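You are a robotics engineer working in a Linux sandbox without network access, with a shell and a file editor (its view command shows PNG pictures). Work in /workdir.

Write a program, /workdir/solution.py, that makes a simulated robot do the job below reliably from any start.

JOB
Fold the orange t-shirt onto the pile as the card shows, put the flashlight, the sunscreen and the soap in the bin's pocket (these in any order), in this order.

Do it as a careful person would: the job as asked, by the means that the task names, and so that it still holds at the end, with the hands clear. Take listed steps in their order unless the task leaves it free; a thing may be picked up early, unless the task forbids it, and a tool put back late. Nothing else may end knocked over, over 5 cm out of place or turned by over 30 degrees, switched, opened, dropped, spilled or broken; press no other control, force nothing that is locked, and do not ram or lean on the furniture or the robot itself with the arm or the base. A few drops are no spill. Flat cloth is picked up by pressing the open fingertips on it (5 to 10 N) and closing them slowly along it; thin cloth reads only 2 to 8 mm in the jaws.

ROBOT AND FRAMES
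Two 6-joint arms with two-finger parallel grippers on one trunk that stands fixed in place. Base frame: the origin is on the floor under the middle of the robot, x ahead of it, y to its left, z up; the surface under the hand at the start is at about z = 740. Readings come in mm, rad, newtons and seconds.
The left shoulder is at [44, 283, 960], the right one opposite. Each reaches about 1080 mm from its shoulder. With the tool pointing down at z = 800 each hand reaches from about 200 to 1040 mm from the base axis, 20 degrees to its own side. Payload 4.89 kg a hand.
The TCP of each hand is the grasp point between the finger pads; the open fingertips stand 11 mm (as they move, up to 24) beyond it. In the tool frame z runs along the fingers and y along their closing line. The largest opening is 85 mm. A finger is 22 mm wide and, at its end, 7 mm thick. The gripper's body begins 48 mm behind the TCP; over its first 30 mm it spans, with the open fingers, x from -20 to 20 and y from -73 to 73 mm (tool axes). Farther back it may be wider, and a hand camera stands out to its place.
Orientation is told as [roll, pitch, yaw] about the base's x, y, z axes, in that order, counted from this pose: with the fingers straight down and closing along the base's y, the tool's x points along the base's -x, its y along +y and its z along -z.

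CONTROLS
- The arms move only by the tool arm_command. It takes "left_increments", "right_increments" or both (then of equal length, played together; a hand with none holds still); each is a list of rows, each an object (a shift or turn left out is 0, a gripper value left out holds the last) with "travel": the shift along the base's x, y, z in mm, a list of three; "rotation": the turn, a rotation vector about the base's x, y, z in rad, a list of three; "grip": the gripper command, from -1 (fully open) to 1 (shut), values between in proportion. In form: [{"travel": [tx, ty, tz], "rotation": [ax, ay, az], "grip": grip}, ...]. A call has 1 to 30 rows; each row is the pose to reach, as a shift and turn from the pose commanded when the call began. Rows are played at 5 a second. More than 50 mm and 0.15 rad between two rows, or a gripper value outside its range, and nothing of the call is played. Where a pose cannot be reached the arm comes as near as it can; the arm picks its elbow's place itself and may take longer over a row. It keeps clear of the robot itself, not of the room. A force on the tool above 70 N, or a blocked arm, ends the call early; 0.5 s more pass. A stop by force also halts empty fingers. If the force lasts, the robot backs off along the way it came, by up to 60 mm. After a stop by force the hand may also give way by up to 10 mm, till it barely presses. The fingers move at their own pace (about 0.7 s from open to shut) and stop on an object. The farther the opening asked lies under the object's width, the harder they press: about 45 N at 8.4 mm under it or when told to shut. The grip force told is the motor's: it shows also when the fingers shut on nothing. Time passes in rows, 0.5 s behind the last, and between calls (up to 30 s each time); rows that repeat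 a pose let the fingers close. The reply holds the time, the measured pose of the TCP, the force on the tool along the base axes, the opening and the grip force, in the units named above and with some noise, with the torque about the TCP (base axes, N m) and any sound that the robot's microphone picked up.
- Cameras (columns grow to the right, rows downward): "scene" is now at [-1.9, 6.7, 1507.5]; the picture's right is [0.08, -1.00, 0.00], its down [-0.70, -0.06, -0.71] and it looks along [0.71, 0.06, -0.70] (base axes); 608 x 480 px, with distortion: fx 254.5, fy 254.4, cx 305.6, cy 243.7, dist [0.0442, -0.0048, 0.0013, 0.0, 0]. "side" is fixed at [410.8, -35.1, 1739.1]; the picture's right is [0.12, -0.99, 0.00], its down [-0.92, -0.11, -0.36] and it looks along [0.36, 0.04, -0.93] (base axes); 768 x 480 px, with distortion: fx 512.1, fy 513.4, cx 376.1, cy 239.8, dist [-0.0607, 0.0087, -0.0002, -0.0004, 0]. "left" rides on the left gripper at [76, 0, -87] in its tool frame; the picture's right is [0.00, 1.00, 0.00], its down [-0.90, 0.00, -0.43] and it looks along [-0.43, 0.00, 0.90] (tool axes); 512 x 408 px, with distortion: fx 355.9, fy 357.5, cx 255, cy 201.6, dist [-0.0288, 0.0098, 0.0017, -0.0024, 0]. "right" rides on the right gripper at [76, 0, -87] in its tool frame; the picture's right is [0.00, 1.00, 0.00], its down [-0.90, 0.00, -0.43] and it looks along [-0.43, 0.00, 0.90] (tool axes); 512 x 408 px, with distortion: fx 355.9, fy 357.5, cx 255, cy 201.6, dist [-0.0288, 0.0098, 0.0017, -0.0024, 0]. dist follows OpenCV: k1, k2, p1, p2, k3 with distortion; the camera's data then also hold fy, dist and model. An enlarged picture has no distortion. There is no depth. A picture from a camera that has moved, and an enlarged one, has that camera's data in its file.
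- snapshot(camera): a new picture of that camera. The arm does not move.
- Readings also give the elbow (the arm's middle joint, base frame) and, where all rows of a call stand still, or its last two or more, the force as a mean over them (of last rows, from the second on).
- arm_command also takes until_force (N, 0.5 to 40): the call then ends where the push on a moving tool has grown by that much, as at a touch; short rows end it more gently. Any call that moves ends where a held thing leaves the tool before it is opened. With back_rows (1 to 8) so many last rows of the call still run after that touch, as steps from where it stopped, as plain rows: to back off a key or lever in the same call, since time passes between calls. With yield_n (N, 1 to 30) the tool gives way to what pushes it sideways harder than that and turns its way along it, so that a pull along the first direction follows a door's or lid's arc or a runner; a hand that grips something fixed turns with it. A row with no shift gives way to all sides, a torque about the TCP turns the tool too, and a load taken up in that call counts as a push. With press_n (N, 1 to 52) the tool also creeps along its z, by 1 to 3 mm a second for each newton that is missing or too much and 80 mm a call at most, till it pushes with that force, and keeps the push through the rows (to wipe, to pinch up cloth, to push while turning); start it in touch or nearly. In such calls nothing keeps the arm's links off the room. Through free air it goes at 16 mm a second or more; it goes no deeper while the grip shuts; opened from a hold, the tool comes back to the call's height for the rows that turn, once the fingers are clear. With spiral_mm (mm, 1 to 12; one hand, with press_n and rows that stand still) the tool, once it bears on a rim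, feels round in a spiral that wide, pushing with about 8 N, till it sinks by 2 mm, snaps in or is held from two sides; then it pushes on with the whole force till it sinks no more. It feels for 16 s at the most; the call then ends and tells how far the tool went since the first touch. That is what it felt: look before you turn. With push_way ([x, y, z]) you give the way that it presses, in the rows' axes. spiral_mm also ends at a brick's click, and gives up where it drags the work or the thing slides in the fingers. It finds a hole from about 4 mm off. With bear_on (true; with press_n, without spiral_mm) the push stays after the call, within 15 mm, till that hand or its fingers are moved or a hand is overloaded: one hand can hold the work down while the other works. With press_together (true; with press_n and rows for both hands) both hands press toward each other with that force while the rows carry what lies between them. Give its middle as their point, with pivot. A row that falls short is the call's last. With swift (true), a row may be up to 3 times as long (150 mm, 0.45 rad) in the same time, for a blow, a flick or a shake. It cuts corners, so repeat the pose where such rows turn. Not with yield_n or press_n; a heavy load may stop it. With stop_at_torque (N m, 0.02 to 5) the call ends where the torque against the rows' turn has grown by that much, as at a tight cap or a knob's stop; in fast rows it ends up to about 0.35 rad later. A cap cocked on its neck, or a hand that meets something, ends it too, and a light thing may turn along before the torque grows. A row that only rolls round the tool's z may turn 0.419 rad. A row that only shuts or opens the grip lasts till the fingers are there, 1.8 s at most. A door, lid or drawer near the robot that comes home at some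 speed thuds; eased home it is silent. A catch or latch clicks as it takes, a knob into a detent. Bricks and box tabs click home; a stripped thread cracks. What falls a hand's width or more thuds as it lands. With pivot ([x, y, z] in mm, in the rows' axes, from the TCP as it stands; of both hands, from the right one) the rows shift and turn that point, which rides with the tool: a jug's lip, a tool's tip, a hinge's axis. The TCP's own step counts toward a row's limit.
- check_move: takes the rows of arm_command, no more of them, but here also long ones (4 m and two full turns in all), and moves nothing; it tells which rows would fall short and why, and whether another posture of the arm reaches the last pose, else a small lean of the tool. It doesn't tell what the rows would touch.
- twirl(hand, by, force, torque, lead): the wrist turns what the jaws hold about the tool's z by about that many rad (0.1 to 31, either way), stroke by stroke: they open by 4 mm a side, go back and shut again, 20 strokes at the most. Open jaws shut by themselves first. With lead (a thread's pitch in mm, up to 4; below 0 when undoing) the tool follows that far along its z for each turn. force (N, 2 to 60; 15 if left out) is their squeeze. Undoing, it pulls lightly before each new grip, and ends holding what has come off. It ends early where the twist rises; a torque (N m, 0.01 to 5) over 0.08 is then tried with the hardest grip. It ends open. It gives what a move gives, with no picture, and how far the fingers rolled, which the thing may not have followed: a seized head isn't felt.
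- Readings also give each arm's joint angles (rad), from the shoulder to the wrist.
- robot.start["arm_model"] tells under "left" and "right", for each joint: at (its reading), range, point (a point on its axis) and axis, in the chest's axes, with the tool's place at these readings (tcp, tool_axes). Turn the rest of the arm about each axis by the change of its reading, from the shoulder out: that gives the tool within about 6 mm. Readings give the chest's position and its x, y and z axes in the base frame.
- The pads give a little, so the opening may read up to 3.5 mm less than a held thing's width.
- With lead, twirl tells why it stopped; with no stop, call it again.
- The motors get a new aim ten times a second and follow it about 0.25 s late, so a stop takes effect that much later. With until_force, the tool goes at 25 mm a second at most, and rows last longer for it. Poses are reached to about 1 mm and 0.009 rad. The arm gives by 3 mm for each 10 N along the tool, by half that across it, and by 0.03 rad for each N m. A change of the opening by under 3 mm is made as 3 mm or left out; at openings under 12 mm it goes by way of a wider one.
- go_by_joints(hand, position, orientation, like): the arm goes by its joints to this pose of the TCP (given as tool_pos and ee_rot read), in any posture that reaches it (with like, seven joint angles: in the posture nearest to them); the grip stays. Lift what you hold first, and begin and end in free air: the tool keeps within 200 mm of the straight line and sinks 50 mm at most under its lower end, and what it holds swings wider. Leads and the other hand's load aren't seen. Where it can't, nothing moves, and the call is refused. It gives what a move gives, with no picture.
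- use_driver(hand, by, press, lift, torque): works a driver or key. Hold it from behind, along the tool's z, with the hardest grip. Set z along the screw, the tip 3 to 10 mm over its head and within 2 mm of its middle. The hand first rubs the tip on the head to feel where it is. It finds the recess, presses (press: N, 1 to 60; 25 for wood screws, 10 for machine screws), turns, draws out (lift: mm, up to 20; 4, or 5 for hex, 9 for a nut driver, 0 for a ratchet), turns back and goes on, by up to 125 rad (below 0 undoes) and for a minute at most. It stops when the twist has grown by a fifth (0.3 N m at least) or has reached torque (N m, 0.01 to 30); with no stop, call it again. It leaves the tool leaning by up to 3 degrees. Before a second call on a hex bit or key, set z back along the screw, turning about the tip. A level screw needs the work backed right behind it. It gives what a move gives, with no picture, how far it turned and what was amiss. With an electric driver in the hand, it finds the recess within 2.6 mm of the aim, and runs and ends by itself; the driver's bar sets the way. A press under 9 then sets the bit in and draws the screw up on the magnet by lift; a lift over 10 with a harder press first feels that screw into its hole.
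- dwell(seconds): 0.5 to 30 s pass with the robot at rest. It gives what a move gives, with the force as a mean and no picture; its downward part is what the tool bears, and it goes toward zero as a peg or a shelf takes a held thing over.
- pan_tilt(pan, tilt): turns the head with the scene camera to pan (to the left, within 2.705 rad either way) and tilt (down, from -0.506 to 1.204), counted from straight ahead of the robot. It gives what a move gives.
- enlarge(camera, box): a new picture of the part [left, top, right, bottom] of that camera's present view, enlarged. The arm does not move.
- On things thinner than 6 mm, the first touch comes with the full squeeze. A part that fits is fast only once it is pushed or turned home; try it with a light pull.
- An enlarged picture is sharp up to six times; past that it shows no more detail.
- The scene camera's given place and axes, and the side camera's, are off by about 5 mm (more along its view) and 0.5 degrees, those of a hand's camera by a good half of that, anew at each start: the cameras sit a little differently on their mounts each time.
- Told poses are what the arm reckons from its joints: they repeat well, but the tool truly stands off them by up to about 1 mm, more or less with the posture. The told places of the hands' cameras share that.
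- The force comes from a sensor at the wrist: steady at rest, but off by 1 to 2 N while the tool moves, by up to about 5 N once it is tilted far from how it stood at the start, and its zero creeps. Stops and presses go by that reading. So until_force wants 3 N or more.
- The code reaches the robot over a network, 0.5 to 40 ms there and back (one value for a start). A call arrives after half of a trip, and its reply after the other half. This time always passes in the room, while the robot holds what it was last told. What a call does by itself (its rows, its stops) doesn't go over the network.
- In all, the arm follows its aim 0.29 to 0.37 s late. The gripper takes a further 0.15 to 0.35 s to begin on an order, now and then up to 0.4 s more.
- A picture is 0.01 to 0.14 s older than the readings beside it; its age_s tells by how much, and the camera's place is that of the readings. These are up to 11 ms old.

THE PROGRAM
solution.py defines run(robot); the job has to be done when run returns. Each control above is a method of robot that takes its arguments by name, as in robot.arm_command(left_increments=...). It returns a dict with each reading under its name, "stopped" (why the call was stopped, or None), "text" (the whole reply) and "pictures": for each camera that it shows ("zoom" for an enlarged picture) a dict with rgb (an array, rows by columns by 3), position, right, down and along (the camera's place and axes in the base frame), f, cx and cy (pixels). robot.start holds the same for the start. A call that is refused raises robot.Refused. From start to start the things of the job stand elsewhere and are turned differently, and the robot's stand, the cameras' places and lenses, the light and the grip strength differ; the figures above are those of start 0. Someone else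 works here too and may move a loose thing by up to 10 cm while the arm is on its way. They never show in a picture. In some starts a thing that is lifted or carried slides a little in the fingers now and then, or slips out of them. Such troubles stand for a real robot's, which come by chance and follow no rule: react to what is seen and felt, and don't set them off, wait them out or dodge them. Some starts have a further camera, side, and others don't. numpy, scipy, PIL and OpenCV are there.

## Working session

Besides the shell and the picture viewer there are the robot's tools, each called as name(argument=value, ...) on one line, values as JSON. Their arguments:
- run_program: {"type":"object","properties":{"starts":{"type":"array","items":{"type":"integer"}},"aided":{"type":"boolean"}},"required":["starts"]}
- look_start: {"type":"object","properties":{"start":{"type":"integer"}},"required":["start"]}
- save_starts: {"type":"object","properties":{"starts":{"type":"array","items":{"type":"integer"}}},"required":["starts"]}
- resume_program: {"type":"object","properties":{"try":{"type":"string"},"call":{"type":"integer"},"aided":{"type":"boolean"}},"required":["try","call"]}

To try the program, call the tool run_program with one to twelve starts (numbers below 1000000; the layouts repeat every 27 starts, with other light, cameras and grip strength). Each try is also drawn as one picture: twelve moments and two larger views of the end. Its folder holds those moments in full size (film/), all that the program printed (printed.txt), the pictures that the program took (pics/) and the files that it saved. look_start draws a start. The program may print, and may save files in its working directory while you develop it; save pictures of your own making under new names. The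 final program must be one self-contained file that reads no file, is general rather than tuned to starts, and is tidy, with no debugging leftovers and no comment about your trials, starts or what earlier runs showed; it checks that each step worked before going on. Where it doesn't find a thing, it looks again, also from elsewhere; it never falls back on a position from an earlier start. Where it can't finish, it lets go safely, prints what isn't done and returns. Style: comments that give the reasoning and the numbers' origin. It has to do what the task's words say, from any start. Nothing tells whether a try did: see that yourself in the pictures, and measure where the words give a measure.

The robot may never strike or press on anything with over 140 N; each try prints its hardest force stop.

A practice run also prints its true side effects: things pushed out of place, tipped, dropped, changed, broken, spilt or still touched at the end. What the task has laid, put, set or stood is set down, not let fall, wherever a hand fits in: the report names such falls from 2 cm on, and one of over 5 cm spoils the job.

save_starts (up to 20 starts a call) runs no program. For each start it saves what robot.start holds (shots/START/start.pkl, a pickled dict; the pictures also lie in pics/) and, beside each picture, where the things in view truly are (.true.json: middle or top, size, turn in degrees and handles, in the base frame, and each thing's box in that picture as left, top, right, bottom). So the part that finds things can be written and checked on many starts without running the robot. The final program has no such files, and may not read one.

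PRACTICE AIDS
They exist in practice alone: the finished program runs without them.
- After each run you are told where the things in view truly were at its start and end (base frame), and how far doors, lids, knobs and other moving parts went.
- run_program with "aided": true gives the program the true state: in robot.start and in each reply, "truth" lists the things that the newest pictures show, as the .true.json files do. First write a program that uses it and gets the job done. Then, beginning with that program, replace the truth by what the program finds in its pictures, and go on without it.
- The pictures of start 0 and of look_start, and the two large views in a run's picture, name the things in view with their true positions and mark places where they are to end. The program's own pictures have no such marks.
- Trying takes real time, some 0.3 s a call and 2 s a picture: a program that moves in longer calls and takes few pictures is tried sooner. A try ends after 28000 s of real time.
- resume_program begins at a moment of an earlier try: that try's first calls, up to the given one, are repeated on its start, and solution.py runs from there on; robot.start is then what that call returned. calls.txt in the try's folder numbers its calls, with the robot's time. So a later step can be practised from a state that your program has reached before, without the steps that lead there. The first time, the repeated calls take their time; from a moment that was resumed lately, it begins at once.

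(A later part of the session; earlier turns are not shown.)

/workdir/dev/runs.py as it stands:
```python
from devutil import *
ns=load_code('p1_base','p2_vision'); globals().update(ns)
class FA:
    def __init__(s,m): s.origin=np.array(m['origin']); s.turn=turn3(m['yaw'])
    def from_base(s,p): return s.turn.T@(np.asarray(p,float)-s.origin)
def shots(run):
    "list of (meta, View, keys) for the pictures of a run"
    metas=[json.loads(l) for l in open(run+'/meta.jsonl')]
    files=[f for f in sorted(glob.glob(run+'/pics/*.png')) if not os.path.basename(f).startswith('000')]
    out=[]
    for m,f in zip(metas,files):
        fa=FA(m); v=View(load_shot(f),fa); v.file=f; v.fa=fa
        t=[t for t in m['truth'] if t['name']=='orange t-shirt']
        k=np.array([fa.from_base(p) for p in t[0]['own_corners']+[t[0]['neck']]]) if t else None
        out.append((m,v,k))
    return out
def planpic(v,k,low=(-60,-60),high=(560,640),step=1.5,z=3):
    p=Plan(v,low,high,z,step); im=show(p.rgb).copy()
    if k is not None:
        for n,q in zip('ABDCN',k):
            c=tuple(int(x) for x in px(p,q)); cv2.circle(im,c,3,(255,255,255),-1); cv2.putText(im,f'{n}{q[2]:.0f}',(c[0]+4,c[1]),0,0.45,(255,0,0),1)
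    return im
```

```bash
cd /workdir/dev; cat p5_items.py p6_run.py hooks.py e14.py x.sh
```

```text
# ----------------------------------------------------------------------------------------------
# The small things
# ----------------------------------------------------------------------------------------------

POCKET, POCKET_FLOOR = vec(94.0, 252.0), 4.0       # its middle lies 148 mm in front of the bin's
# Each thing's place along the pocket, and its turn: 26, 84 and 90 mm in a row leave gaps of 10 to
# 16 mm. The soap keeps the flashlight, which may roll, off the standing sunscreen.
PLACES = {"sunscreen": (103.0, 0.0), "soap": (38.0, np.pi / 2), "flashlight": (-65.0, np.pi / 2)}
CARRY = RIM + 16                  # the height of a carried thing's underside
PINCH = 12.0                      # jaws asked this far under a thing's width press with their full 45 N


def gap(points, things):
    """How far these points keep from things that stand on the table or in the pocket, sideways or upward."""
    return min(np.maximum(thing.clearance(points), points[:, 2] - 1.15 * thing.height).min() for thing in things)


def outline_of(thing, z):
    ring = thing.corners
    return np.column_stack([np.concatenate([np.linspace(a, b, 8) for a, b in zip(ring, np.roll(ring, 1, 0))]), [z] * 32])


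class Packing(Work):
    @property
    def pocket(self):
        return Box(self.bin.place((-148, 0)), self.bin.yaw, POCKET)

    def in_pocket(self, thing):
        return self.pocket.clearance(thing.middle) < -8 and self.pocket.clearance(thing.corners).max() < 14

    def obstacles(self, things):
        """These things, the four walls of the pocket, and the rest of the bin with the shirts in it."""
        pocket, (x, y) = self.pocket, POCKET / 2 + 3
        walls = [((-x, 0), (6, BIN[1])), ((0, y), (2 * x, 6)), ((0, -y), (2 * x, 6)), ((x + 147, 0), (300, BIN[1]))]
        return [*things, Thing("pile", self.pile.middle, self.pile.yaw, PILE + 20, PILE_TOP + 45),
                *[Thing("bin", pocket.place(at), pocket.yaw, size, RIM) for at, size in walls]]

    def find_things(self):
        """Looks at the bin and to its right, and elsewhere for as long as something is not seen well."""
        things = {}
        for target, height, yaw in (((230, -290), 600, 0.0), ((330, -430), 480, 0.0), ((120, -400), 480, 0.5), ((150, -200), 420, 0.0)):
            view = self.look(target, height, "right", yaw)
            self.set_bin(find_bin(view, self.pile.middle) or self.bin)
            for thing in filter(None, (find_thing(view, name, self.pile) for name in BODIES)):
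                things[thing.name] = max(things.get(thing.name, thing), thing, key=lambda thing: thing.match)
            # In the pocket, its wall hides a part of them.
            if sum(thing.match > (0.3 if self.in_pocket(thing) else 0.6) for thing in things.values()) == len(BODIES):
                break
        return things

    def grips(self, thing):
        """Ways to hold the thing, the most upright first: how awkward each is, its pose, and the width in
        the jaws. The fingertips reach 45 mm down a tall thing, and nearly to the table beside a low one."""
        found = []
        for turn, width in ((0.0, thing.size[1]), (np.pi / 2, thing.size[0])):
            for yaw in wrap(thing.yaw + turn + vec(0, np.pi)) if width < 60 else ():
                # Flat faces allow a lean about the line between the pads, but hardly one across it.
                for tilt, cant in itertools.product(np.arange(-0.6, 0.61, 0.1), (0, 0.1, -0.1, 0.2, -0.2, 0.3, -0.3)):
                    if abs(cant) < (0.35 if thing.name == "flashlight" else 0.15):
                        lean = turn2(yaw) @ (tilt, cant)
                        z = max(thing.height - 45, (9 if thing.name == "soap" else 5) + 11 * abs(np.sin(tilt)) + 30 * abs(cant))
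                        found.append((abs(tilt) + 3 * abs(cant) + 0.03 * abs(yaw) + 0.1 * turn,
                                      Pose((*(thing.middle + 12 * lean), z), yaw, lean), width))
        return sorted(found, key=lambda grip: grip[0])

    def free_place(self, thing, others):
        """The thing as it is to lie in the pocket: at its own place, or where there is most room."""
        pocket, obstacles = self.pocket, self.obstacles(others)
        along, turn = PLACES[thing.name]
        places = [Thing(thing.name, pocket.place((0, y)), pocket.yaw + yaw, thing.size, thing.height)
                  for y in np.arange(-110, 111, 3.0) for yaw in (0.0, np.pi / 2)]
        return max(places, key=lambda place: min(gap(outline_of(place, 0), obstacles), 9) - 0.01 * (
            abs(pocket.local(place.middle)[1] - along) + 20 * abs(place.yaw - pocket.yaw - turn)))

    def plan(self, thing, others):
        """The hand, its pose at the thing and in the pocket, the width in its jaws, their opening, and the
        room that all this leaves, counted up to 8 mm. None if no hand reaches."""
        place, obstacles, best = self.free_place(thing, others), self.obstacles(others), None
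        score = -np.inf
        for hand in HANDS[::-1]:
            for awkward, grip, width in self.grips(thing):
                if 8 - 8 * awkward <= score + 1:
                    break
                if not self.arms.reaches(hand, grip.at + vec(0, 0, 1) * [[0], [95]], grip.yaw, grip.lean).all():
                    continue
                for turn in sorted(wrap(grip.yaw + place.yaw - thing.yaw + vec(0, np.pi)) - grip.yaw, key=abs):
                    put = Pose((*(place.middle + turn2(turn) @ (grip.at[:2] - thing.middle)), grip.at[2] + POCKET_FLOOR),
                               grip.yaw + turn, turn2(turn) @ grip.lean)
                    for opening in (width + 28, width + 18) if self.arms.reaches(hand, put.at, put.yaw, put.lean) else ():
                        room = min(gap(grip.hull(opening), obstacles), gap(put.hull(width + 8), obstacles), 8)
                        if room - 8 * awkward > score + 1:
                            best, score = (hand, grip, put, width, opening, room), room - 8 * awkward
        return best

    def put_away(self, thing, others):
        arms = self.arms
        # Someone may move it while the hand is on its way, so it is seen anew from just above.
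        for _ in range(5):
            plan = self.plan(thing, others)
            if plan is None or plan[-1] < -3:
                raise Trouble("no hand can get at the %s" % thing.name)
            hand, grip, put, width, opening, _ = plan
            hover = grip.moved(dz=95)
            if dist(arms.aim[hand].at, hover.at) < 12 and abs(arms.aim[hand].yaw - hover.yaw) < 0.2:
                break
            self.travel({hand: [(self.rise(hand, 150), opening), arms.nearest(hand, hover.to(z=max(150, hover.at[2])).at, hover.yaw, 0.9),
                                (hover, opening, 200), hover]})
            view = arms.picture(hand)
            thing = find_thing(view, thing.name, self.pile)
            if thing is None:
                raise Trouble("it is no longer where it was")
            others = [max(other, find_thing(view, other.name, self.pile) or other, key=lambda seen: min(seen.match, 0.7) + 0.01 * (seen is not other))
                      for other in others]
        else:
            raise Trouble("the %s is seen somewhere else each time" % thing.name)

        arms.go(hand, (hover, opening), *[grip.to(z=thing.height + 15)] * 2)
        seen = find_thing(arms.picture(hand), thing.name, self.pile)
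        if seen is None or dist(seen.middle, thing.middle) > 18:
            raise Trouble("the %s has been moved" % thing.name)
        if arms.go(hand, grip, until_force=5):
            raise Trouble("the fingers met something beside the %s" % thing.name)
        arms.go(hand, (grip, width - PINCH))
        self.check_grip(hand, thing, width)
        path = self.way(thing, grip, put, others)
        stopped = arms.go(hand, (path[0], None, 100), *path[1:], path[-1], speed=200)
        self.check_grip(hand, thing, width)
        if not stopped:
            arms.go(hand, put.moved(dz=-6), until_force=4)
        # The arm stops up to 6 mm late; what stands much higher rests on the rim or on another thing.
        if stopped or arms.aim[hand].at[2] > put.at[2] + 14:
            arms.go(hand, arms.aim[hand].to(z=path[0].at[2]), *path[-2::-1], speed=200)
            arms.go(hand, grip.moved(dz=-6), until_force=4)
            raise Trouble("the %s does not go into the pocket there" % thing.name)
        self.release(hand)

    def release(self, hand):
        now = self.arms.aim[hand]
        self.arms.go(hand, (now, min(self.arms.opening(hand) + 9, 85.0)))
        self.arms.go(hand, now.moved(dz=25), now.moved(dz=95), speed=120)

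    def check_grip(self, hand, thing, width):
        if self.arms.opening(hand) < width - PINCH + 3:
            raise Trouble("the %s is not in the fingers" % thing.name)

    def way(self, thing, grip, put, others):
        """The path that carries the thing over its place: low, and higher only if something tall is in the way."""
        obstacles = self.obstacles(others)
        beside = put.to(self.pocket.place((0, -POCKET[1] / 2 - 70)))
        for height, via in itertools.product((CARRY, 110.0), ([], [grip.towards(beside, 0.5).to(beside.at)])):
            path = [pose.to(z=grip.at[2] + height) for pose in (grip, *via, put)]
            steps = [a.towards(b, s) for a, b in zip(path, path[1:]) for s in np.linspace(0, 1, 20)]
            if all(gap(np.vstack([pose.hull(thing.size[1]), outline_of(Box(pose.at[:2], thing.yaw + pose.yaw - grip.yaw, thing.size), height)]),
                       obstacles) > 7 for pose in steps):
                break
        return path

    def pack(self):
        """Puts the things in the pocket. Returns the names of those that are not in it in the end."""
        for attempt in range(10):
            things = self.find_things()
            todo = [thing for thing in things.values() if not self.in_pocket(thing)]
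            if not todo or attempt == 9:
                return [name for name in BODIES if name not in things or things[name] in todo]
            # The tall sunscreen goes first, as it is most in the way.
            others = {thing: [other for other in things.values() if other is not thing] for thing in todo}
            thing = max(todo, key=lambda thing: (self.plan(thing, others[thing]) or [-99])[-1] + 0.1 * thing.height)
            try:
                self.put_away(thing, others[thing])
            except Trouble as trouble:
                print(trouble)
                for hand in HANDS:
                    if self.arms.aim[hand].at[2] < 200:
                        self.release(hand)


class Job(Folding, Packing):
    def do(self):
        """Returns what is left undone."""
        self.survey()
        undone = [] if self.fold_shirt() else ["the shirt is not folded neatly on the pile"]
        return undone + ["the %s is not in the pocket" % name for name in self.pack()]


def run(robot):
    job = Job(robot)
    try:
        undone = job.do()
        job.travel({})
    except Trouble as trouble:
        undone = ["the work was broken off: %s" % trouble]
        job.recover()
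    print("not done: " + "; ".join(undone) if undone else "done")
import time as _time, os as _os, re as _re, json as _json
np.set_printoptions(precision=1,suppress=True,linewidth=200)
_T0=_time.time(); _N=[0]; _TRUTH={}; _ARMS=[]
def log(*a):
    with open("log.txt","a") as f: print(*a,file=f)
def variant():
    m=_re.search(r'start(\d+)',_os.getcwd()); return int(m.group(1)) if m else 0
_call=Arms.call
def _logged(self,name,**args):
    rep=_call(self,name,**args); _N[0]+=1; _ARMS[:]=[self]
    tr=rep.get('truth') or []
    for t in tr: _TRUTH[t['name']]=t
    import sys
    f=sys._getframe(1); who=[]
    while f and f.f_code.co_name not in('run','<module>'):
        if f.f_code.co_name not in('play','move','go','call'): who.append(f.f_code.co_name)
        f=f.f_back
    s=f"[{_N[0]}] {name[:4]} {'<'.join(who[:3])} real={_time.time()-_T0:.0f} t={self.reply['t']:.1f}"
    for h in HANDS:
        if h+'_increments' in args:
            m=self.measured(h); s+=f" {h[0].upper()}{m.at.round()} y{m.yaw:.1f} l{np.linalg.norm(m.lean):.2f} F{self.force(h)} w{self.opening(h)}"
    if rep['stopped']: s+=' STOP '+('touch' if 'as much as was asked' in rep['stopped'] else rep['stopped'][:150])
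    if 'fall' in rep['text'] or 'short' in rep['text'] or 'sound' in rep['text']: s+=' TEXT '+' | '.join(l.replace('hand out of reach, approached as far as the arm can','') for l in rep['text'].split('\n') if 'fall' in l or 'short' in l or 'sound' in l)[:200]
    log(s)
    if rep.get('pictures'):
        meta={'n':_N[0],'t':self.reply['t'],'who':who,'cam':list(rep['pictures'])[0],'origin':self.origin.tolist(),'yaw':float(self.yaw),'wall':float(self.wall),'truth':tr,
              'hands':{h:self.measured(h).at.tolist() for h in HANDS},'open':{h:self.opening(h) for h in HANDS}}
        with open('meta.jsonl','a') as f: f.write(_json.dumps(meta)+'\n')
        if any(t['name']=='orange t-shirt' for t in tr): log('   TRUTH',keys().round().tolist(),_TRUTH['orange t-shirt']['lies_open'],_TRUTH['orange t-shirt']['top_z']-740)
    return rep
Arms.call=_logged
def keys():
    t=_TRUTH['orange t-shirt']; return np.array([_ARMS[0].from_base(p) for p in t['own_corners']+[t['neck']]])


_run=run
def run(robot):
    import traceback
    try: main(robot)
    except Exception: log(traceback.format_exc()[-900:])
_print=print
def print(*a,**k):
    _print(*a,**k)
    if not k: log('TROUBLE',*a)
def resumed(robot,run,bulk={}):
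    "a Work set up as in an earlier try"
    import pickle
    s=int(_re.search(r'start(\d+)',run).group(1))
    st=pickle.load(open(f'/workdir/shots/{s%27}/start.pkl','rb'))
    for k in ('arm_model','chest position'):
        if k not in robot.start: robot.start[k]=st[k]
    if 'left_tool_pos' not in robot.start: robot.start.update(robot.dwell(seconds=0.5))
    m=_json.loads(open(f'/workdir/runs/{run}/meta.jsonl').readlines()[-1])
    b=_re.search(r'bin \[ *(\S+) +(\S+) *\] (\S+)',open(f'/workdir/runs/{run}/log.txt').read())
    w=Job(robot); w.arms.set_frame(m['origin'],m['yaw']); w.arms.wall=m['wall']
    w.bin=Box([float(b.group(1)),float(b.group(2))],float(b.group(3)),BIN); w.bulk=dict(bulk); w.pile=Box(w.bin.place((53,0)),w.bin.yaw,PILE)
    log('frame',w.arms.origin,'bin',w.bin.middle,w.bin.yaw,'resumed',run,[w.arms.aim[h].yaw for h in HANDS])
    return w

def _wrap(cls,name,after):
    f=getattr(cls,name)
    def g(*a,**k):
        r=f(*a,**k); after(r,*a,**k); return r
    setattr(cls,name,staticmethod(g) if isinstance(cls.__dict__.get(name),staticmethod) else g)
_wrap(Cloth,'body',lambda r,c,*y,**k:log('  body',r[0].middle,round(r[0].yaw,2),'fit15 %.2f fit30 %.2f'%(np.mean(abs(r[1])<15),np.mean(abs(r[1])<30)),'print',c.print_shows,'area',c.area))
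_wrap(Cloth,'tip',lambda r,c,s:log('  tip',r[0],r[1],'to keys',np.linalg.norm(keys()[:,:2]-r[0],axis=1).round() if _TRUTH else ''))
_wrap(Box,'around',lambda r,*a:log('  box',r.middle,round(r.yaw,3),r.size))
_wrap(Folding,'collar_end',lambda r,v,f:log('  collar',np.array(r),f.place(r)))
_wrap(Work,'survey',lambda r,w:log('frame',w.arms.origin,w.arms.yaw,'wall',w.arms.wall,'bin',w.bin.middle,w.bin.yaw))
_fs=fold_setback
def fold_setback(v,p):
    r=_fs(v,p); t=_TRUTH.get('orange t-shirt'); log('  setback',r,t and np.sort(p.local([_ARMS[0].from_base(c) for c in t['corners']])[:,0])+114.5); return r
_wrap(Folding,'is_neat',lambda r,w:log('  misfit',r))
_wrap(Cloth,'lie',lambda r,c:log('  lie',c.area,r and (r.middle,round(r.yaw,2))))
_ft=find_thing
def find_thing(v,n,p):
    r=_ft(v,n,p); t=_TRUTH.get(n)
    if r: log('  thing',n,r.middle,round(np.degrees(r.yaw)),int(r.height),round(r.match,2),t and _ARMS[0].from_base(t['centre']))
    return r
_hf=hanging_fold
def hanging_fold(*a):
    r=_hf(*a); log('  hanging',round(r[0],1),round(r[1]*HOLD,1)); return r
_rl=relief
def relief(*a):
    r=_rl(*a); log('  relief',len(r),np.percentile(r,(50,95,99))); return r
PATIENCE=400.0
def main(robot): _run(robot)
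#!/bin/bash
# experiment = parts + logging hooks + the script on stdin
cd /workdir; cat dev/p1_base.py dev/p2_vision.py dev/p3_work.py dev/p[4-9]_*.py dev/hooks.py - 2>/dev/null > solution.py; python3 -m py_compile solution.py
```

```bash
cd /workdir; cat dev/ev3.py dev/pl.py dev/seq.py dev/it5.py dev/mock.py | cut -c1-260
```

```text
"per attempt: spread, strip, packet, overhanging packet, on the pile, heights"
import sys
from ev import *
def attempts(S):
    A=[]
    for x in S:
        w=x[0]['who']
        if w[1:3]==['look','spread'] and (not A or any('spread'!=y[0]['who'][2] and 'lay_out'!=y[0]['who'][2] for y in A[-1])): A.append([])
        if A: A[-1].append(x)
    return A
def pilepic(v,pile,z=60.,H=250):
    u,w=np.meshgrid(np.linspace(150,-150,H),np.linspace(125,-125,H*5//6),indexing='ij')
    p=v.project(np.dstack([pile.place(np.stack([u,w],-1)),np.full(u.shape,z)])).astype(np.float32)
    pic=cv2.remap(v.rgb[:,:,::-1],p[...,0],p[...,1],cv2.INTER_LINEAR); return frame(pic)
def frame(pic):
    h,w=pic.shape[:2]; s=h/300; cv2.rectangle(pic,(int(w/2-94.5*s),int(h/2-114.5*s)),(int(w/2+94.5*s),int(h/2+114.5*s)),(255,255,255),1); return pic
def ev3(run,starts,cols=2):
    ims=[];lab=[]
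    for s in starts:
        S=shots(f'/workdir/runs/{run}_start{s}')
        for A in attempts(S):
            def pick(f,i=-1):
                X=[x for x in A if f(x[0]['who'])]; return X[i] if X else None
            row=[]
            for x,z in ((pick(lambda w:w[2]=='fold_in'),5),(pick(lambda w:w[1:3]==['look','fold_in_half']),10)):
                if x is None: row.append(np.zeros((250,125 if z==5 else 208,3),np.uint8)); continue
                c=Box.around(Cloth(x[1],z).outline).middle; h=vec(250,125) if z==5 else vec(150,125)
                row.append(cv2.resize(planpic(x[1],x[2] if z>5 else None,c-h,c+h,2.0 if z==5 else 1.2,z),(125 if z==5 else 208,250)))
            if not row[0].any(): continue
            x=pick(lambda w:'is_neat' in w,0); pic=hm=np.zeros((250,208,3),np.uint8)
            if x:
                m,v,k=x; pile=pile_of(S[:[q[0]['n'] for q in S].index(m['n'])+1]); pic=pilepic(v,pile)
                o=[t for t in m['truth'] if 'orange' in t['name']][0]; c=Cloth(v,58); b=Box.around(c.outline,pile.yaw)
                X=[y for y in A if 'is_neat' in y[0]['who']]; hh=''
                if len(X)>1:
                    h,ok,u,w=heights([y[1] for y in X],pile); inside=ok&(abs(u)<105)&(abs(w)<85); hh=np.percentile(h[inside]-46,(10,50,90,99))
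                    im=cv2.applyColorMap(np.clip((h-46)*5,0,255).astype(np.uint8),cv2.COLORMAP_JET)*ok[...,None]
                    hm=frame(cv2.resize(np.pad(im.astype(np.uint8),((5,5),(0,0),(0,0))),(208,250)))
                print(s,'corn',sorted(pile.local([v.fa.from_base(p) for p in o['corners']]).round().astype(int).tolist()),'neck',pile.local(k[4]),'top',o['top_z']-786,'seen',pile.local(b.middle),round(np.degrees(b.yaw-pile.yaw),1),b.size,'print',pile.local(c.p
            ims.append(np.hstack(row+[pic,hm])); lab.append(str(s))
    mont(ims,cols,'/workdir/view/a.png',lab,1.0)
if __name__=='__main__': ev3(sys.argv[1],*[eval(a) for a in sys.argv[2:]])
"plan views of the pictures of runs: pl.py RUN [starts] names lo hi cols"
import sys
from runs import *
def pl(run,starts,name,lo=0,hi=999,cols=6,step=2.6,pad=True):
    ims=[];lab=[]
    for s in starts:
        S=[x for x in shots(f'/workdir/runs/{run}_start{s}') if any(n in x[0]['who'] for n in name.split(',')) and lo<=x[0]['n']<=hi and x[0]['cam']!='zoom']
        for m,v,k in S:
            ims.append(planpic(v,k,step=step,low=(-100,-80),high=(540,600))); lab.append(f"{s}:{m['n']} {m['who'][2][:10]}")
        while pad and len(ims)%cols: ims.append(np.zeros_like(ims[0])); lab.append('')
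    mont(ims,cols,'/workdir/view/a.png',lab,1.0)
if __name__=='__main__': pl(sys.argv[1],eval(sys.argv[2]),sys.argv[3],*[eval(a) for a in sys.argv[4:]])
"raw pictures of runs filtered by caller name: seq.py RUN [starts] name scale cols"
import sys
from runs import *
def seq(run,starts,name,scale=0.4,cols=6,lo=0,hi=999,pad=True):
    ims=[];lab=[]
    for s in starts:
        S=[x for x in shots(f'/workdir/runs/{run}_start{s}') if any(n in x[0]['who'] for n in name.split(',')) and lo<=x[0]['n']<=hi]
        for m,v,k in S:
            ims.append(cv2.resize(v.rgb[:,:,::-1],(int(512*scale),int(408*scale)),interpolation=cv2.INTER_AREA)); lab.append(f"{s}:{m['n']} {m['who'][2][:9]}")
        while pad and len(ims)%cols: ims.append(np.zeros_like(ims[0])); lab.append('')
    mont(ims,cols,'/workdir/view/a.png',lab,1.0)
if __name__=='__main__': seq(sys.argv[1],eval(sys.argv[2]),sys.argv[3],*[eval(a) for a in sys.argv[4:]])
from runs import *
import sys
for s in eval(sys.argv[2]):
    S=shots(f'/workdir/runs/{sys.argv[1]}_start{s}'); o=[]
    T=truth(s%27); p=T["bin's pocket"]; m,v,k=S[-1]; fa=v.fa
    pk=Box(fa.from_base(p['top'])[:2],wrap(np.radians(p['yaw'])-m['yaw'],np.pi))
    for m,v,k in S[2:]:
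        if 'find_things' in m['who']:
            b=find_bin(v,pk.place((201,0))); o.append(None if b is None else (pk.local(b.place((-148,0))).round().astype(int).tolist(),round(np.degrees(b.yaw-pk.yaw),1)))
    t=[t for t in S[-1][0]['truth']]
    print(s,o[:2],'cam',S[2][1].position.round(),{x['name'][:3]:pk.local(fa.from_base(x['centre'])).round().astype(int).tolist() for x in t if x['name'] in BODIES})
"whole program on a kinematic robot with scripted shapes"
import sys,traceback,time
from dry import *
import layouts
def mock(s,verbose=False):
    ns=load(); g=type('G',(),ns); Box=ns['Box']; vec=ns['vec']; heading=ns['heading']
    A0,b,T=layouts.arms_for(s)
    r=Robot(s,None); w=ns['Folding'](r) if 'Job' not in ns else ns['Job'](r); A=w.arms
    A.set_frame(A0.origin,A0.yaw); A.wall=A0.wall; w.bin=Box(b.middle,b.yaw,ns['BIN']); w.pile=Box(w.bin.place((53,0)),b.yaw,ns['PILE'])
    half=[(0,153),(257,152),(243,195),(333,245),(396,128),(441,49),(428,0)]; shirt=np.array(half+[(v,-u) for v,u in half[-2::-1]],float)
    strip=np.array([(0,91),(413,91),(441,49),(428,0),(441,-49),(413,-91),(0,-91)],float)
    st={'n':{}}
    def shape():
        f=sys._getframe(2); who=f.f_code.co_name; k=st['n'][who]=st['n'].get(who,-1)+1
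        if who=='find_shirt': who='take_hem'; k=0 if k==0 else 3
        elif who=='take_hem': k=2
        elif who=='take_lowest': who='take_hem'; k=1
        if who=='take_hem':
            if k==3: return np.array([(150,200),(340,250),(330,330),(160,320)])
            c=A.from_base(T['orange t-shirt']['centre'])[:2]
            return [c+np.array([(-90,-70),(100,-80),(20,120),(-100,30)]),np.array([(95,60),(200,150),(240,430),(100,250)]),np.array([(250,40),(350,470),(200,350),(60,160)])][k%3]
        if who=='lay_out': return Box((-90,210),0,(0,0)).place(shirt)
        if who=='spread': return Box(st['slide']-406*heading(0.14),0.14,(0,0)).place(shirt)
        if who=='shift': return st['frame'].place(np.maximum(shirt,(-1,-91)) if st['n'].get('fold_in',-1)>=0 else shirt)
        if who=='fold_in': return st['frame'].place(np.maximum(shirt,(-1,-91)) if k==0 else strip)
        if who=='overhang': return Box(st['slide']-(220,0)).place(strip) if k==0 else Box(st['slide'],0,(225,188)).corners
        if who=='fold_in_half': return Box(st['top']-(115,0),0,(225,188)).corners
        if who=='is_neat': return Box(w.pile.middle,w.pile.yaw,(225,188)).corners
    def init(c,view,z=3.):
        c.plan=ns['Plan'](view,(-160,-460),(600,720),z); m=np.zeros(c.plan.seen.shape,np.uint8)
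        cv2.fillPoly(m,[((shape()-c.plan.low)/2)[:,::-1].round().astype(np.int32)],1); c.mask=m>0; c.area=m.sum()*4; c.print_shows=sys._getframe(1).f_code.co_name=='is_neat'; c.print=w.pile.place([(-30,0)]); c.whole=True
        c.points=c.plan.xy[c.mask]; c.outline=c.plan.outline(c.mask)
    ns['Cloth'].__init__=init
    sl=ns['Work'].slide
    def slide(self,fr,*k,**kk): 
        r=sl(self,fr,*k,**kk)
        if not r: bad.append('NOSLIDE%s'%fr[-1].middle.round()); return r
        st['slide']=fr[-1].middle; st['frame']=fr[-1] if fr[-1].middle[0]<400 else Box(st['slide']-406*heading(0.14),0.14); return r
    ns['Work'].slide=slide
    def ce(v,f): st['top']=f.place((232,-10)); return (232,-10)
    ns['Folding'].collar_end=staticmethod(ce); ns['find_pile']=lambda *a:w.pile.corners
    seq=iter([25,-25,-8,5]*9); ns['fold_setback']=lambda *a:next(seq); ns['PATIENCE']=1; ns['hanging_fold']=lambda *a:(6,0.12); ns['relief']=lambda *a:np.array([20,25.]); msgs=[]; ns['print']=lambda *a,**k:print(*a,**k) if k else msgs.append(str(a))
    play=ns['Arms'].play; bad=[]
    def checked(self,rows,**o):
        who=[f.name for f in traceback.extract_stack()[:-1] if f.name not in('move','go','carry','mock','<module>')][-4:]
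        for i in range(len(next(iter(rows.values())))):
            p={h:rows[h][i][0] if h in rows else self.aim[h] for h in ns['HANDS']}
            rm=self.room('left',p['left'],p['right'])
            if rm<-5 and verbose: print(i,round(rm),[(p[h].at.round(),round(p[h].yaw,1),p[h].lean) for h in p])
            if rm<-5: bad.append('ROOM '+'/'.join(who[-3:])+str(round(rm,-1)))
            for h in rows:
                self.STRETCH=815
                if not self.reaches(h,p[h].at,p[h].yaw,p[h].lean): bad.append('/'.join(who[-3:])+':'+h[0])
                self.STRETCH=803
        return play(self,rows,**o)
    ns['Arms'].play=checked
    t=time.time()
    try: res=str(w.fold_shirt())+' '.join(msgs)
    except Exception as e: res=' '.join(f.name for f in traceback.extract_tb(e.__traceback__)[1:])+': '+repr(e)
    L=open('log.txt').read()
    print(s,res,'t=%.0f'%r.st['t'],'cpu %.1f'%(time.time()-t),'turns',L.count('carry<turn_in'),'touch',L.count('touch<slide'),' '.join(sorted(set(bad))).replace('fold_shirt/','').replace('travel/travel','tr'))
    if verbose: print(L)
if __name__=='__main__':
    for s in (map(int,sys.argv[1].split(',')) if len(sys.argv)>1 else range(27)): mock(s,len(sys.argv)>2)
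```

```bash
cd /workdir; for s in 41 48; do echo == $s; grep -n -B25 -m1 "will not slide" runs/022_start$s/log.txt | cut -c1-230; done
```

```text
== 41
76-[55] arm_ travel<travel<look real=1232 t=117.7 L[ 80. 251. 513.] y0.0 l0.06 F[-0.1 -0.6 -0.4] w85.2
77-[56] snap picture<look<fold_in real=1233 t=117.7
78-   TRUTH [[45.0, 213.0, 26.0], [65.0, 259.0, 10.0], [338.0, 285.0, 11.0], [386.0, 230.0, 5.0], [463.0, 266.0, 2.0]] 0.54 41.0
79-  box [255.2 255.2] 0.028 [440.7 203.3]
80-[57] arm_ travel<travel<slide real=1238 t=119.8 L[185. 253.   8.] y0.0 l0.01 F[0.5 0.3 0.4] w85.2
81-[58] arm_ touch<slide<<genexpr> real=1252 t=121.4 L[185. 254.  -8.] y0.0 l0.00 F[-0.3  0.1  2.9] w85.2 STOP touch
82-[59] arm_ slide<<genexpr><<genexpr> real=1282 t=124.5 L[108. 130.  29.] y0.0 l0.00 F[-0.4  0.1 -0.2] w85.2
83-[60] arm_ travel<travel<look real=1293 t=126.1 L[ 14. 129. 476.] y-0.0 l0.06 F[-0.2 -0.4  0.8] w85.2
84-[61] snap picture<look<overhang real=1294 t=126.1
85-   TRUTH [[-31.0, 94.0, 1.0], [-13.0, 137.0, 2.0], [246.0, 189.0, 11.0], [303.0, 142.0, 5.0], [375.0, 188.0, 2.0]] 0.51 40.0
86-  box [173.3 146.2] 0.184 [432.1 202.1]
87-[62] arm_ travel<travel<slide real=1297 t=128.2 L[100. 132.   9.] y0.2 l0.00 F[ 0.6 -0.1  0.2] w85.2
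88-[63] arm_ touch<slide<<genexpr> real=1310 t=129.8 L[100. 132.  -9.] y0.2 l0.00 F[-0.7 -0.   3.3] w85.2 STOP touch
89-[64] arm_ slide<<genexpr><<genexpr> real=1335 t=132.1 L[108. 130.  29.] y-0.0 l0.00 F[-0.2 -0.4 -0.2] w85.2
90-[65] arm_ travel<travel<look real=1344 t=133.7 L[ 14. 130. 476.] y-0.0 l0.07 F[-0.3 -0.3  0.7] w85.2
91-[66] snap picture<look<overhang real=1345 t=133.7
92-   TRUTH [[-29.0, 103.0, 2.0], [-7.0, 145.0, 7.0], [246.0, 189.0, 11.0], [303.0, 142.0, 5.0], [375.0, 188.0, 2.0]] 0.5 40.0
93-  box [175.  146.2] 0.186 [432.9 201.5]
94-[67] arm_ travel<travel<slide real=1348 t=135.8 L[102. 132.   9.] y0.2 l0.00 F[-0.1 -0.   0.6] w85.2
95-[68] arm_ touch<slide<<genexpr> real=1363 t=137.4 L[102. 132.  -8.] y0.2 l0.00 F[-0.4 -0.2  3.2] w85.2 STOP touch
96-[69] arm_ slide<<genexpr><<genexpr> real=1388 t=139.7 L[108. 130.  29.] y0.0 l0.00 F[ 0.2 -0.5  0.2] w85.2
97-[70] arm_ travel<travel<look real=1395 t=141.4 L[ 15. 130. 475.] y0.0 l0.07 F[ 0.4 -0.4 -0.4] w85.2
98-[71] snap picture<look<overhang real=1397 t=141.4
99-   TRUTH [[-26.0, 112.0, 4.0], [-2.0, 153.0, 10.0], [245.0, 188.0, 11.0], [302.0, 140.0, 5.0], [374.0, 187.0, 2.0]] 0.5 43.0
100-  box [174.7 145.5] 0.179 [425.1 202.1]
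101:TROUBLE the shirt will not slide to the table's edge; starting again
== 48
76-[55] arm_ travel<travel<look real=1234 t=114.1 L[ 81. 261. 513.] y0.0 l0.06 F[ 0.4  0.2 -0.8] w85.1
77-[56] snap picture<look<fold_in real=1235 t=114.1
78-   TRUTH [[45.0, 230.0, 18.0], [60.0, 282.0, 25.0], [353.0, 323.0, 13.0], [397.0, 254.0, 15.0], [461.0, 284.0, 2.0]] 0.5 44.0
79-  box [255.6 256.8] 0.081 [436.1 179.7]
80-[57] arm_ travel<travel<slide real=1240 t=116.2 L[186. 251.   8.] y0.1 l0.00 F[ 0.   0.  -0.1] w85.1
81-[58] arm_ touch<slide<<genexpr> real=1258 t=117.9 L[186. 251.  -8.] y0.1 l0.01 F[-0.4 -0.2  2.4] w85.1 STOP touch
82-[59] arm_ slide<<genexpr><<genexpr> real=1295 t=120.9 L[106. 130.  28.] y-0.0 l0.00 F[ 0.1  0.1 -1.2] w85.1
83-[60] arm_ travel<travel<look real=1306 t=122.7 L[ 13. 130. 472.] y-0.0 l0.06 F[ 0.2 -0.1 -0.8] w85.1
84-[61] snap picture<look<overhang real=1307 t=122.7
85-   TRUTH [[-32.0, 124.0, 1.0], [-16.0, 171.0, 20.0], [261.0, 216.0, 13.0], [310.0, 152.0, 15.0], [373.0, 186.0, 2.0]] 0.48 45.0
86-  box [171.  146.9] 0.103 [429.4 186.1]
87-[62] arm_ travel<travel<slide real=1312 t=124.9 L[ 97. 139.   8.] y0.1 l0.00 F[ 0.2 -0.   0. ] w85.1
88-[63] arm_ touch<slide<<genexpr> real=1328 t=126.5 L[ 98. 139.  -9.] y0.1 l0.00 F[-0.1 -0.2  2.8] w85.1 STOP touch
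89-[64] arm_ slide<<genexpr><<genexpr> real=1358 t=128.8 L[106. 130.  29.] y-0.0 l0.00 F[ 0.2 -0.3 -0.5] w85.1
90-[65] arm_ travel<travel<look real=1364 t=130.5 L[ 13. 130. 473.] y-0.0 l0.07 F[ 0.4 -0.1 -0.4] w85.1
91-[66] snap picture<look<overhang real=1365 t=130.5
92-   TRUTH [[-27.0, 124.0, 3.0], [-9.0, 166.0, 22.0], [260.0, 213.0, 14.0], [310.0, 151.0, 15.0], [373.0, 186.0, 2.0]] 0.47 45.0
93-  box [172.8 143. ] 0.114 [426.4 188.9]
94-[67] arm_ travel<travel<slide real=1370 t=132.7 L[ 99. 134.   9.] y0.1 l0.00 F[ 0.2 -0.1 -0.2] w85.1
95-[68] arm_ touch<slide<<genexpr> real=1387 t=134.3 L[ 99. 134.  -9.] y0.1 l0.00 F[-0.3 -0.3  2.8] w85.1 STOP touch
96-[69] arm_ slide<<genexpr><<genexpr> real=1412 t=136.6 L[106. 130.  29.] y-0.0 l0.00 F[ 0.1 -0.  -0.7] w85.1
97-[70] arm_ travel<travel<look real=1416 t=138.2 L[ 12. 130. 474.] y-0.0 l0.06 F[-0.  -0.2 -0.2] w85.1
98-[71] snap picture<look<overhang real=1418 t=138.2
99-   TRUTH [[-23.0, 128.0, 5.0], [-2.0, 170.0, 23.0], [260.0, 213.0, 14.0], [311.0, 151.0, 15.0], [373.0, 186.0, 2.0]] 0.47 47.0
100-  box [173.  143.7] 0.111 [425.6 190.4]
101:TROUBLE the shirt will not slide to the table's edge; starting again
```

```bash
cd /workdir/dev; python3 pl.py 022 "[41,48]" spread,shift,fold_in,overhang 0 72 8 3.0; cd ..; grep -n -m1 "will not stay" runs/022_start46/log.txt
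```

```text
94:TROUBLE the sides will not stay in; starting again
```

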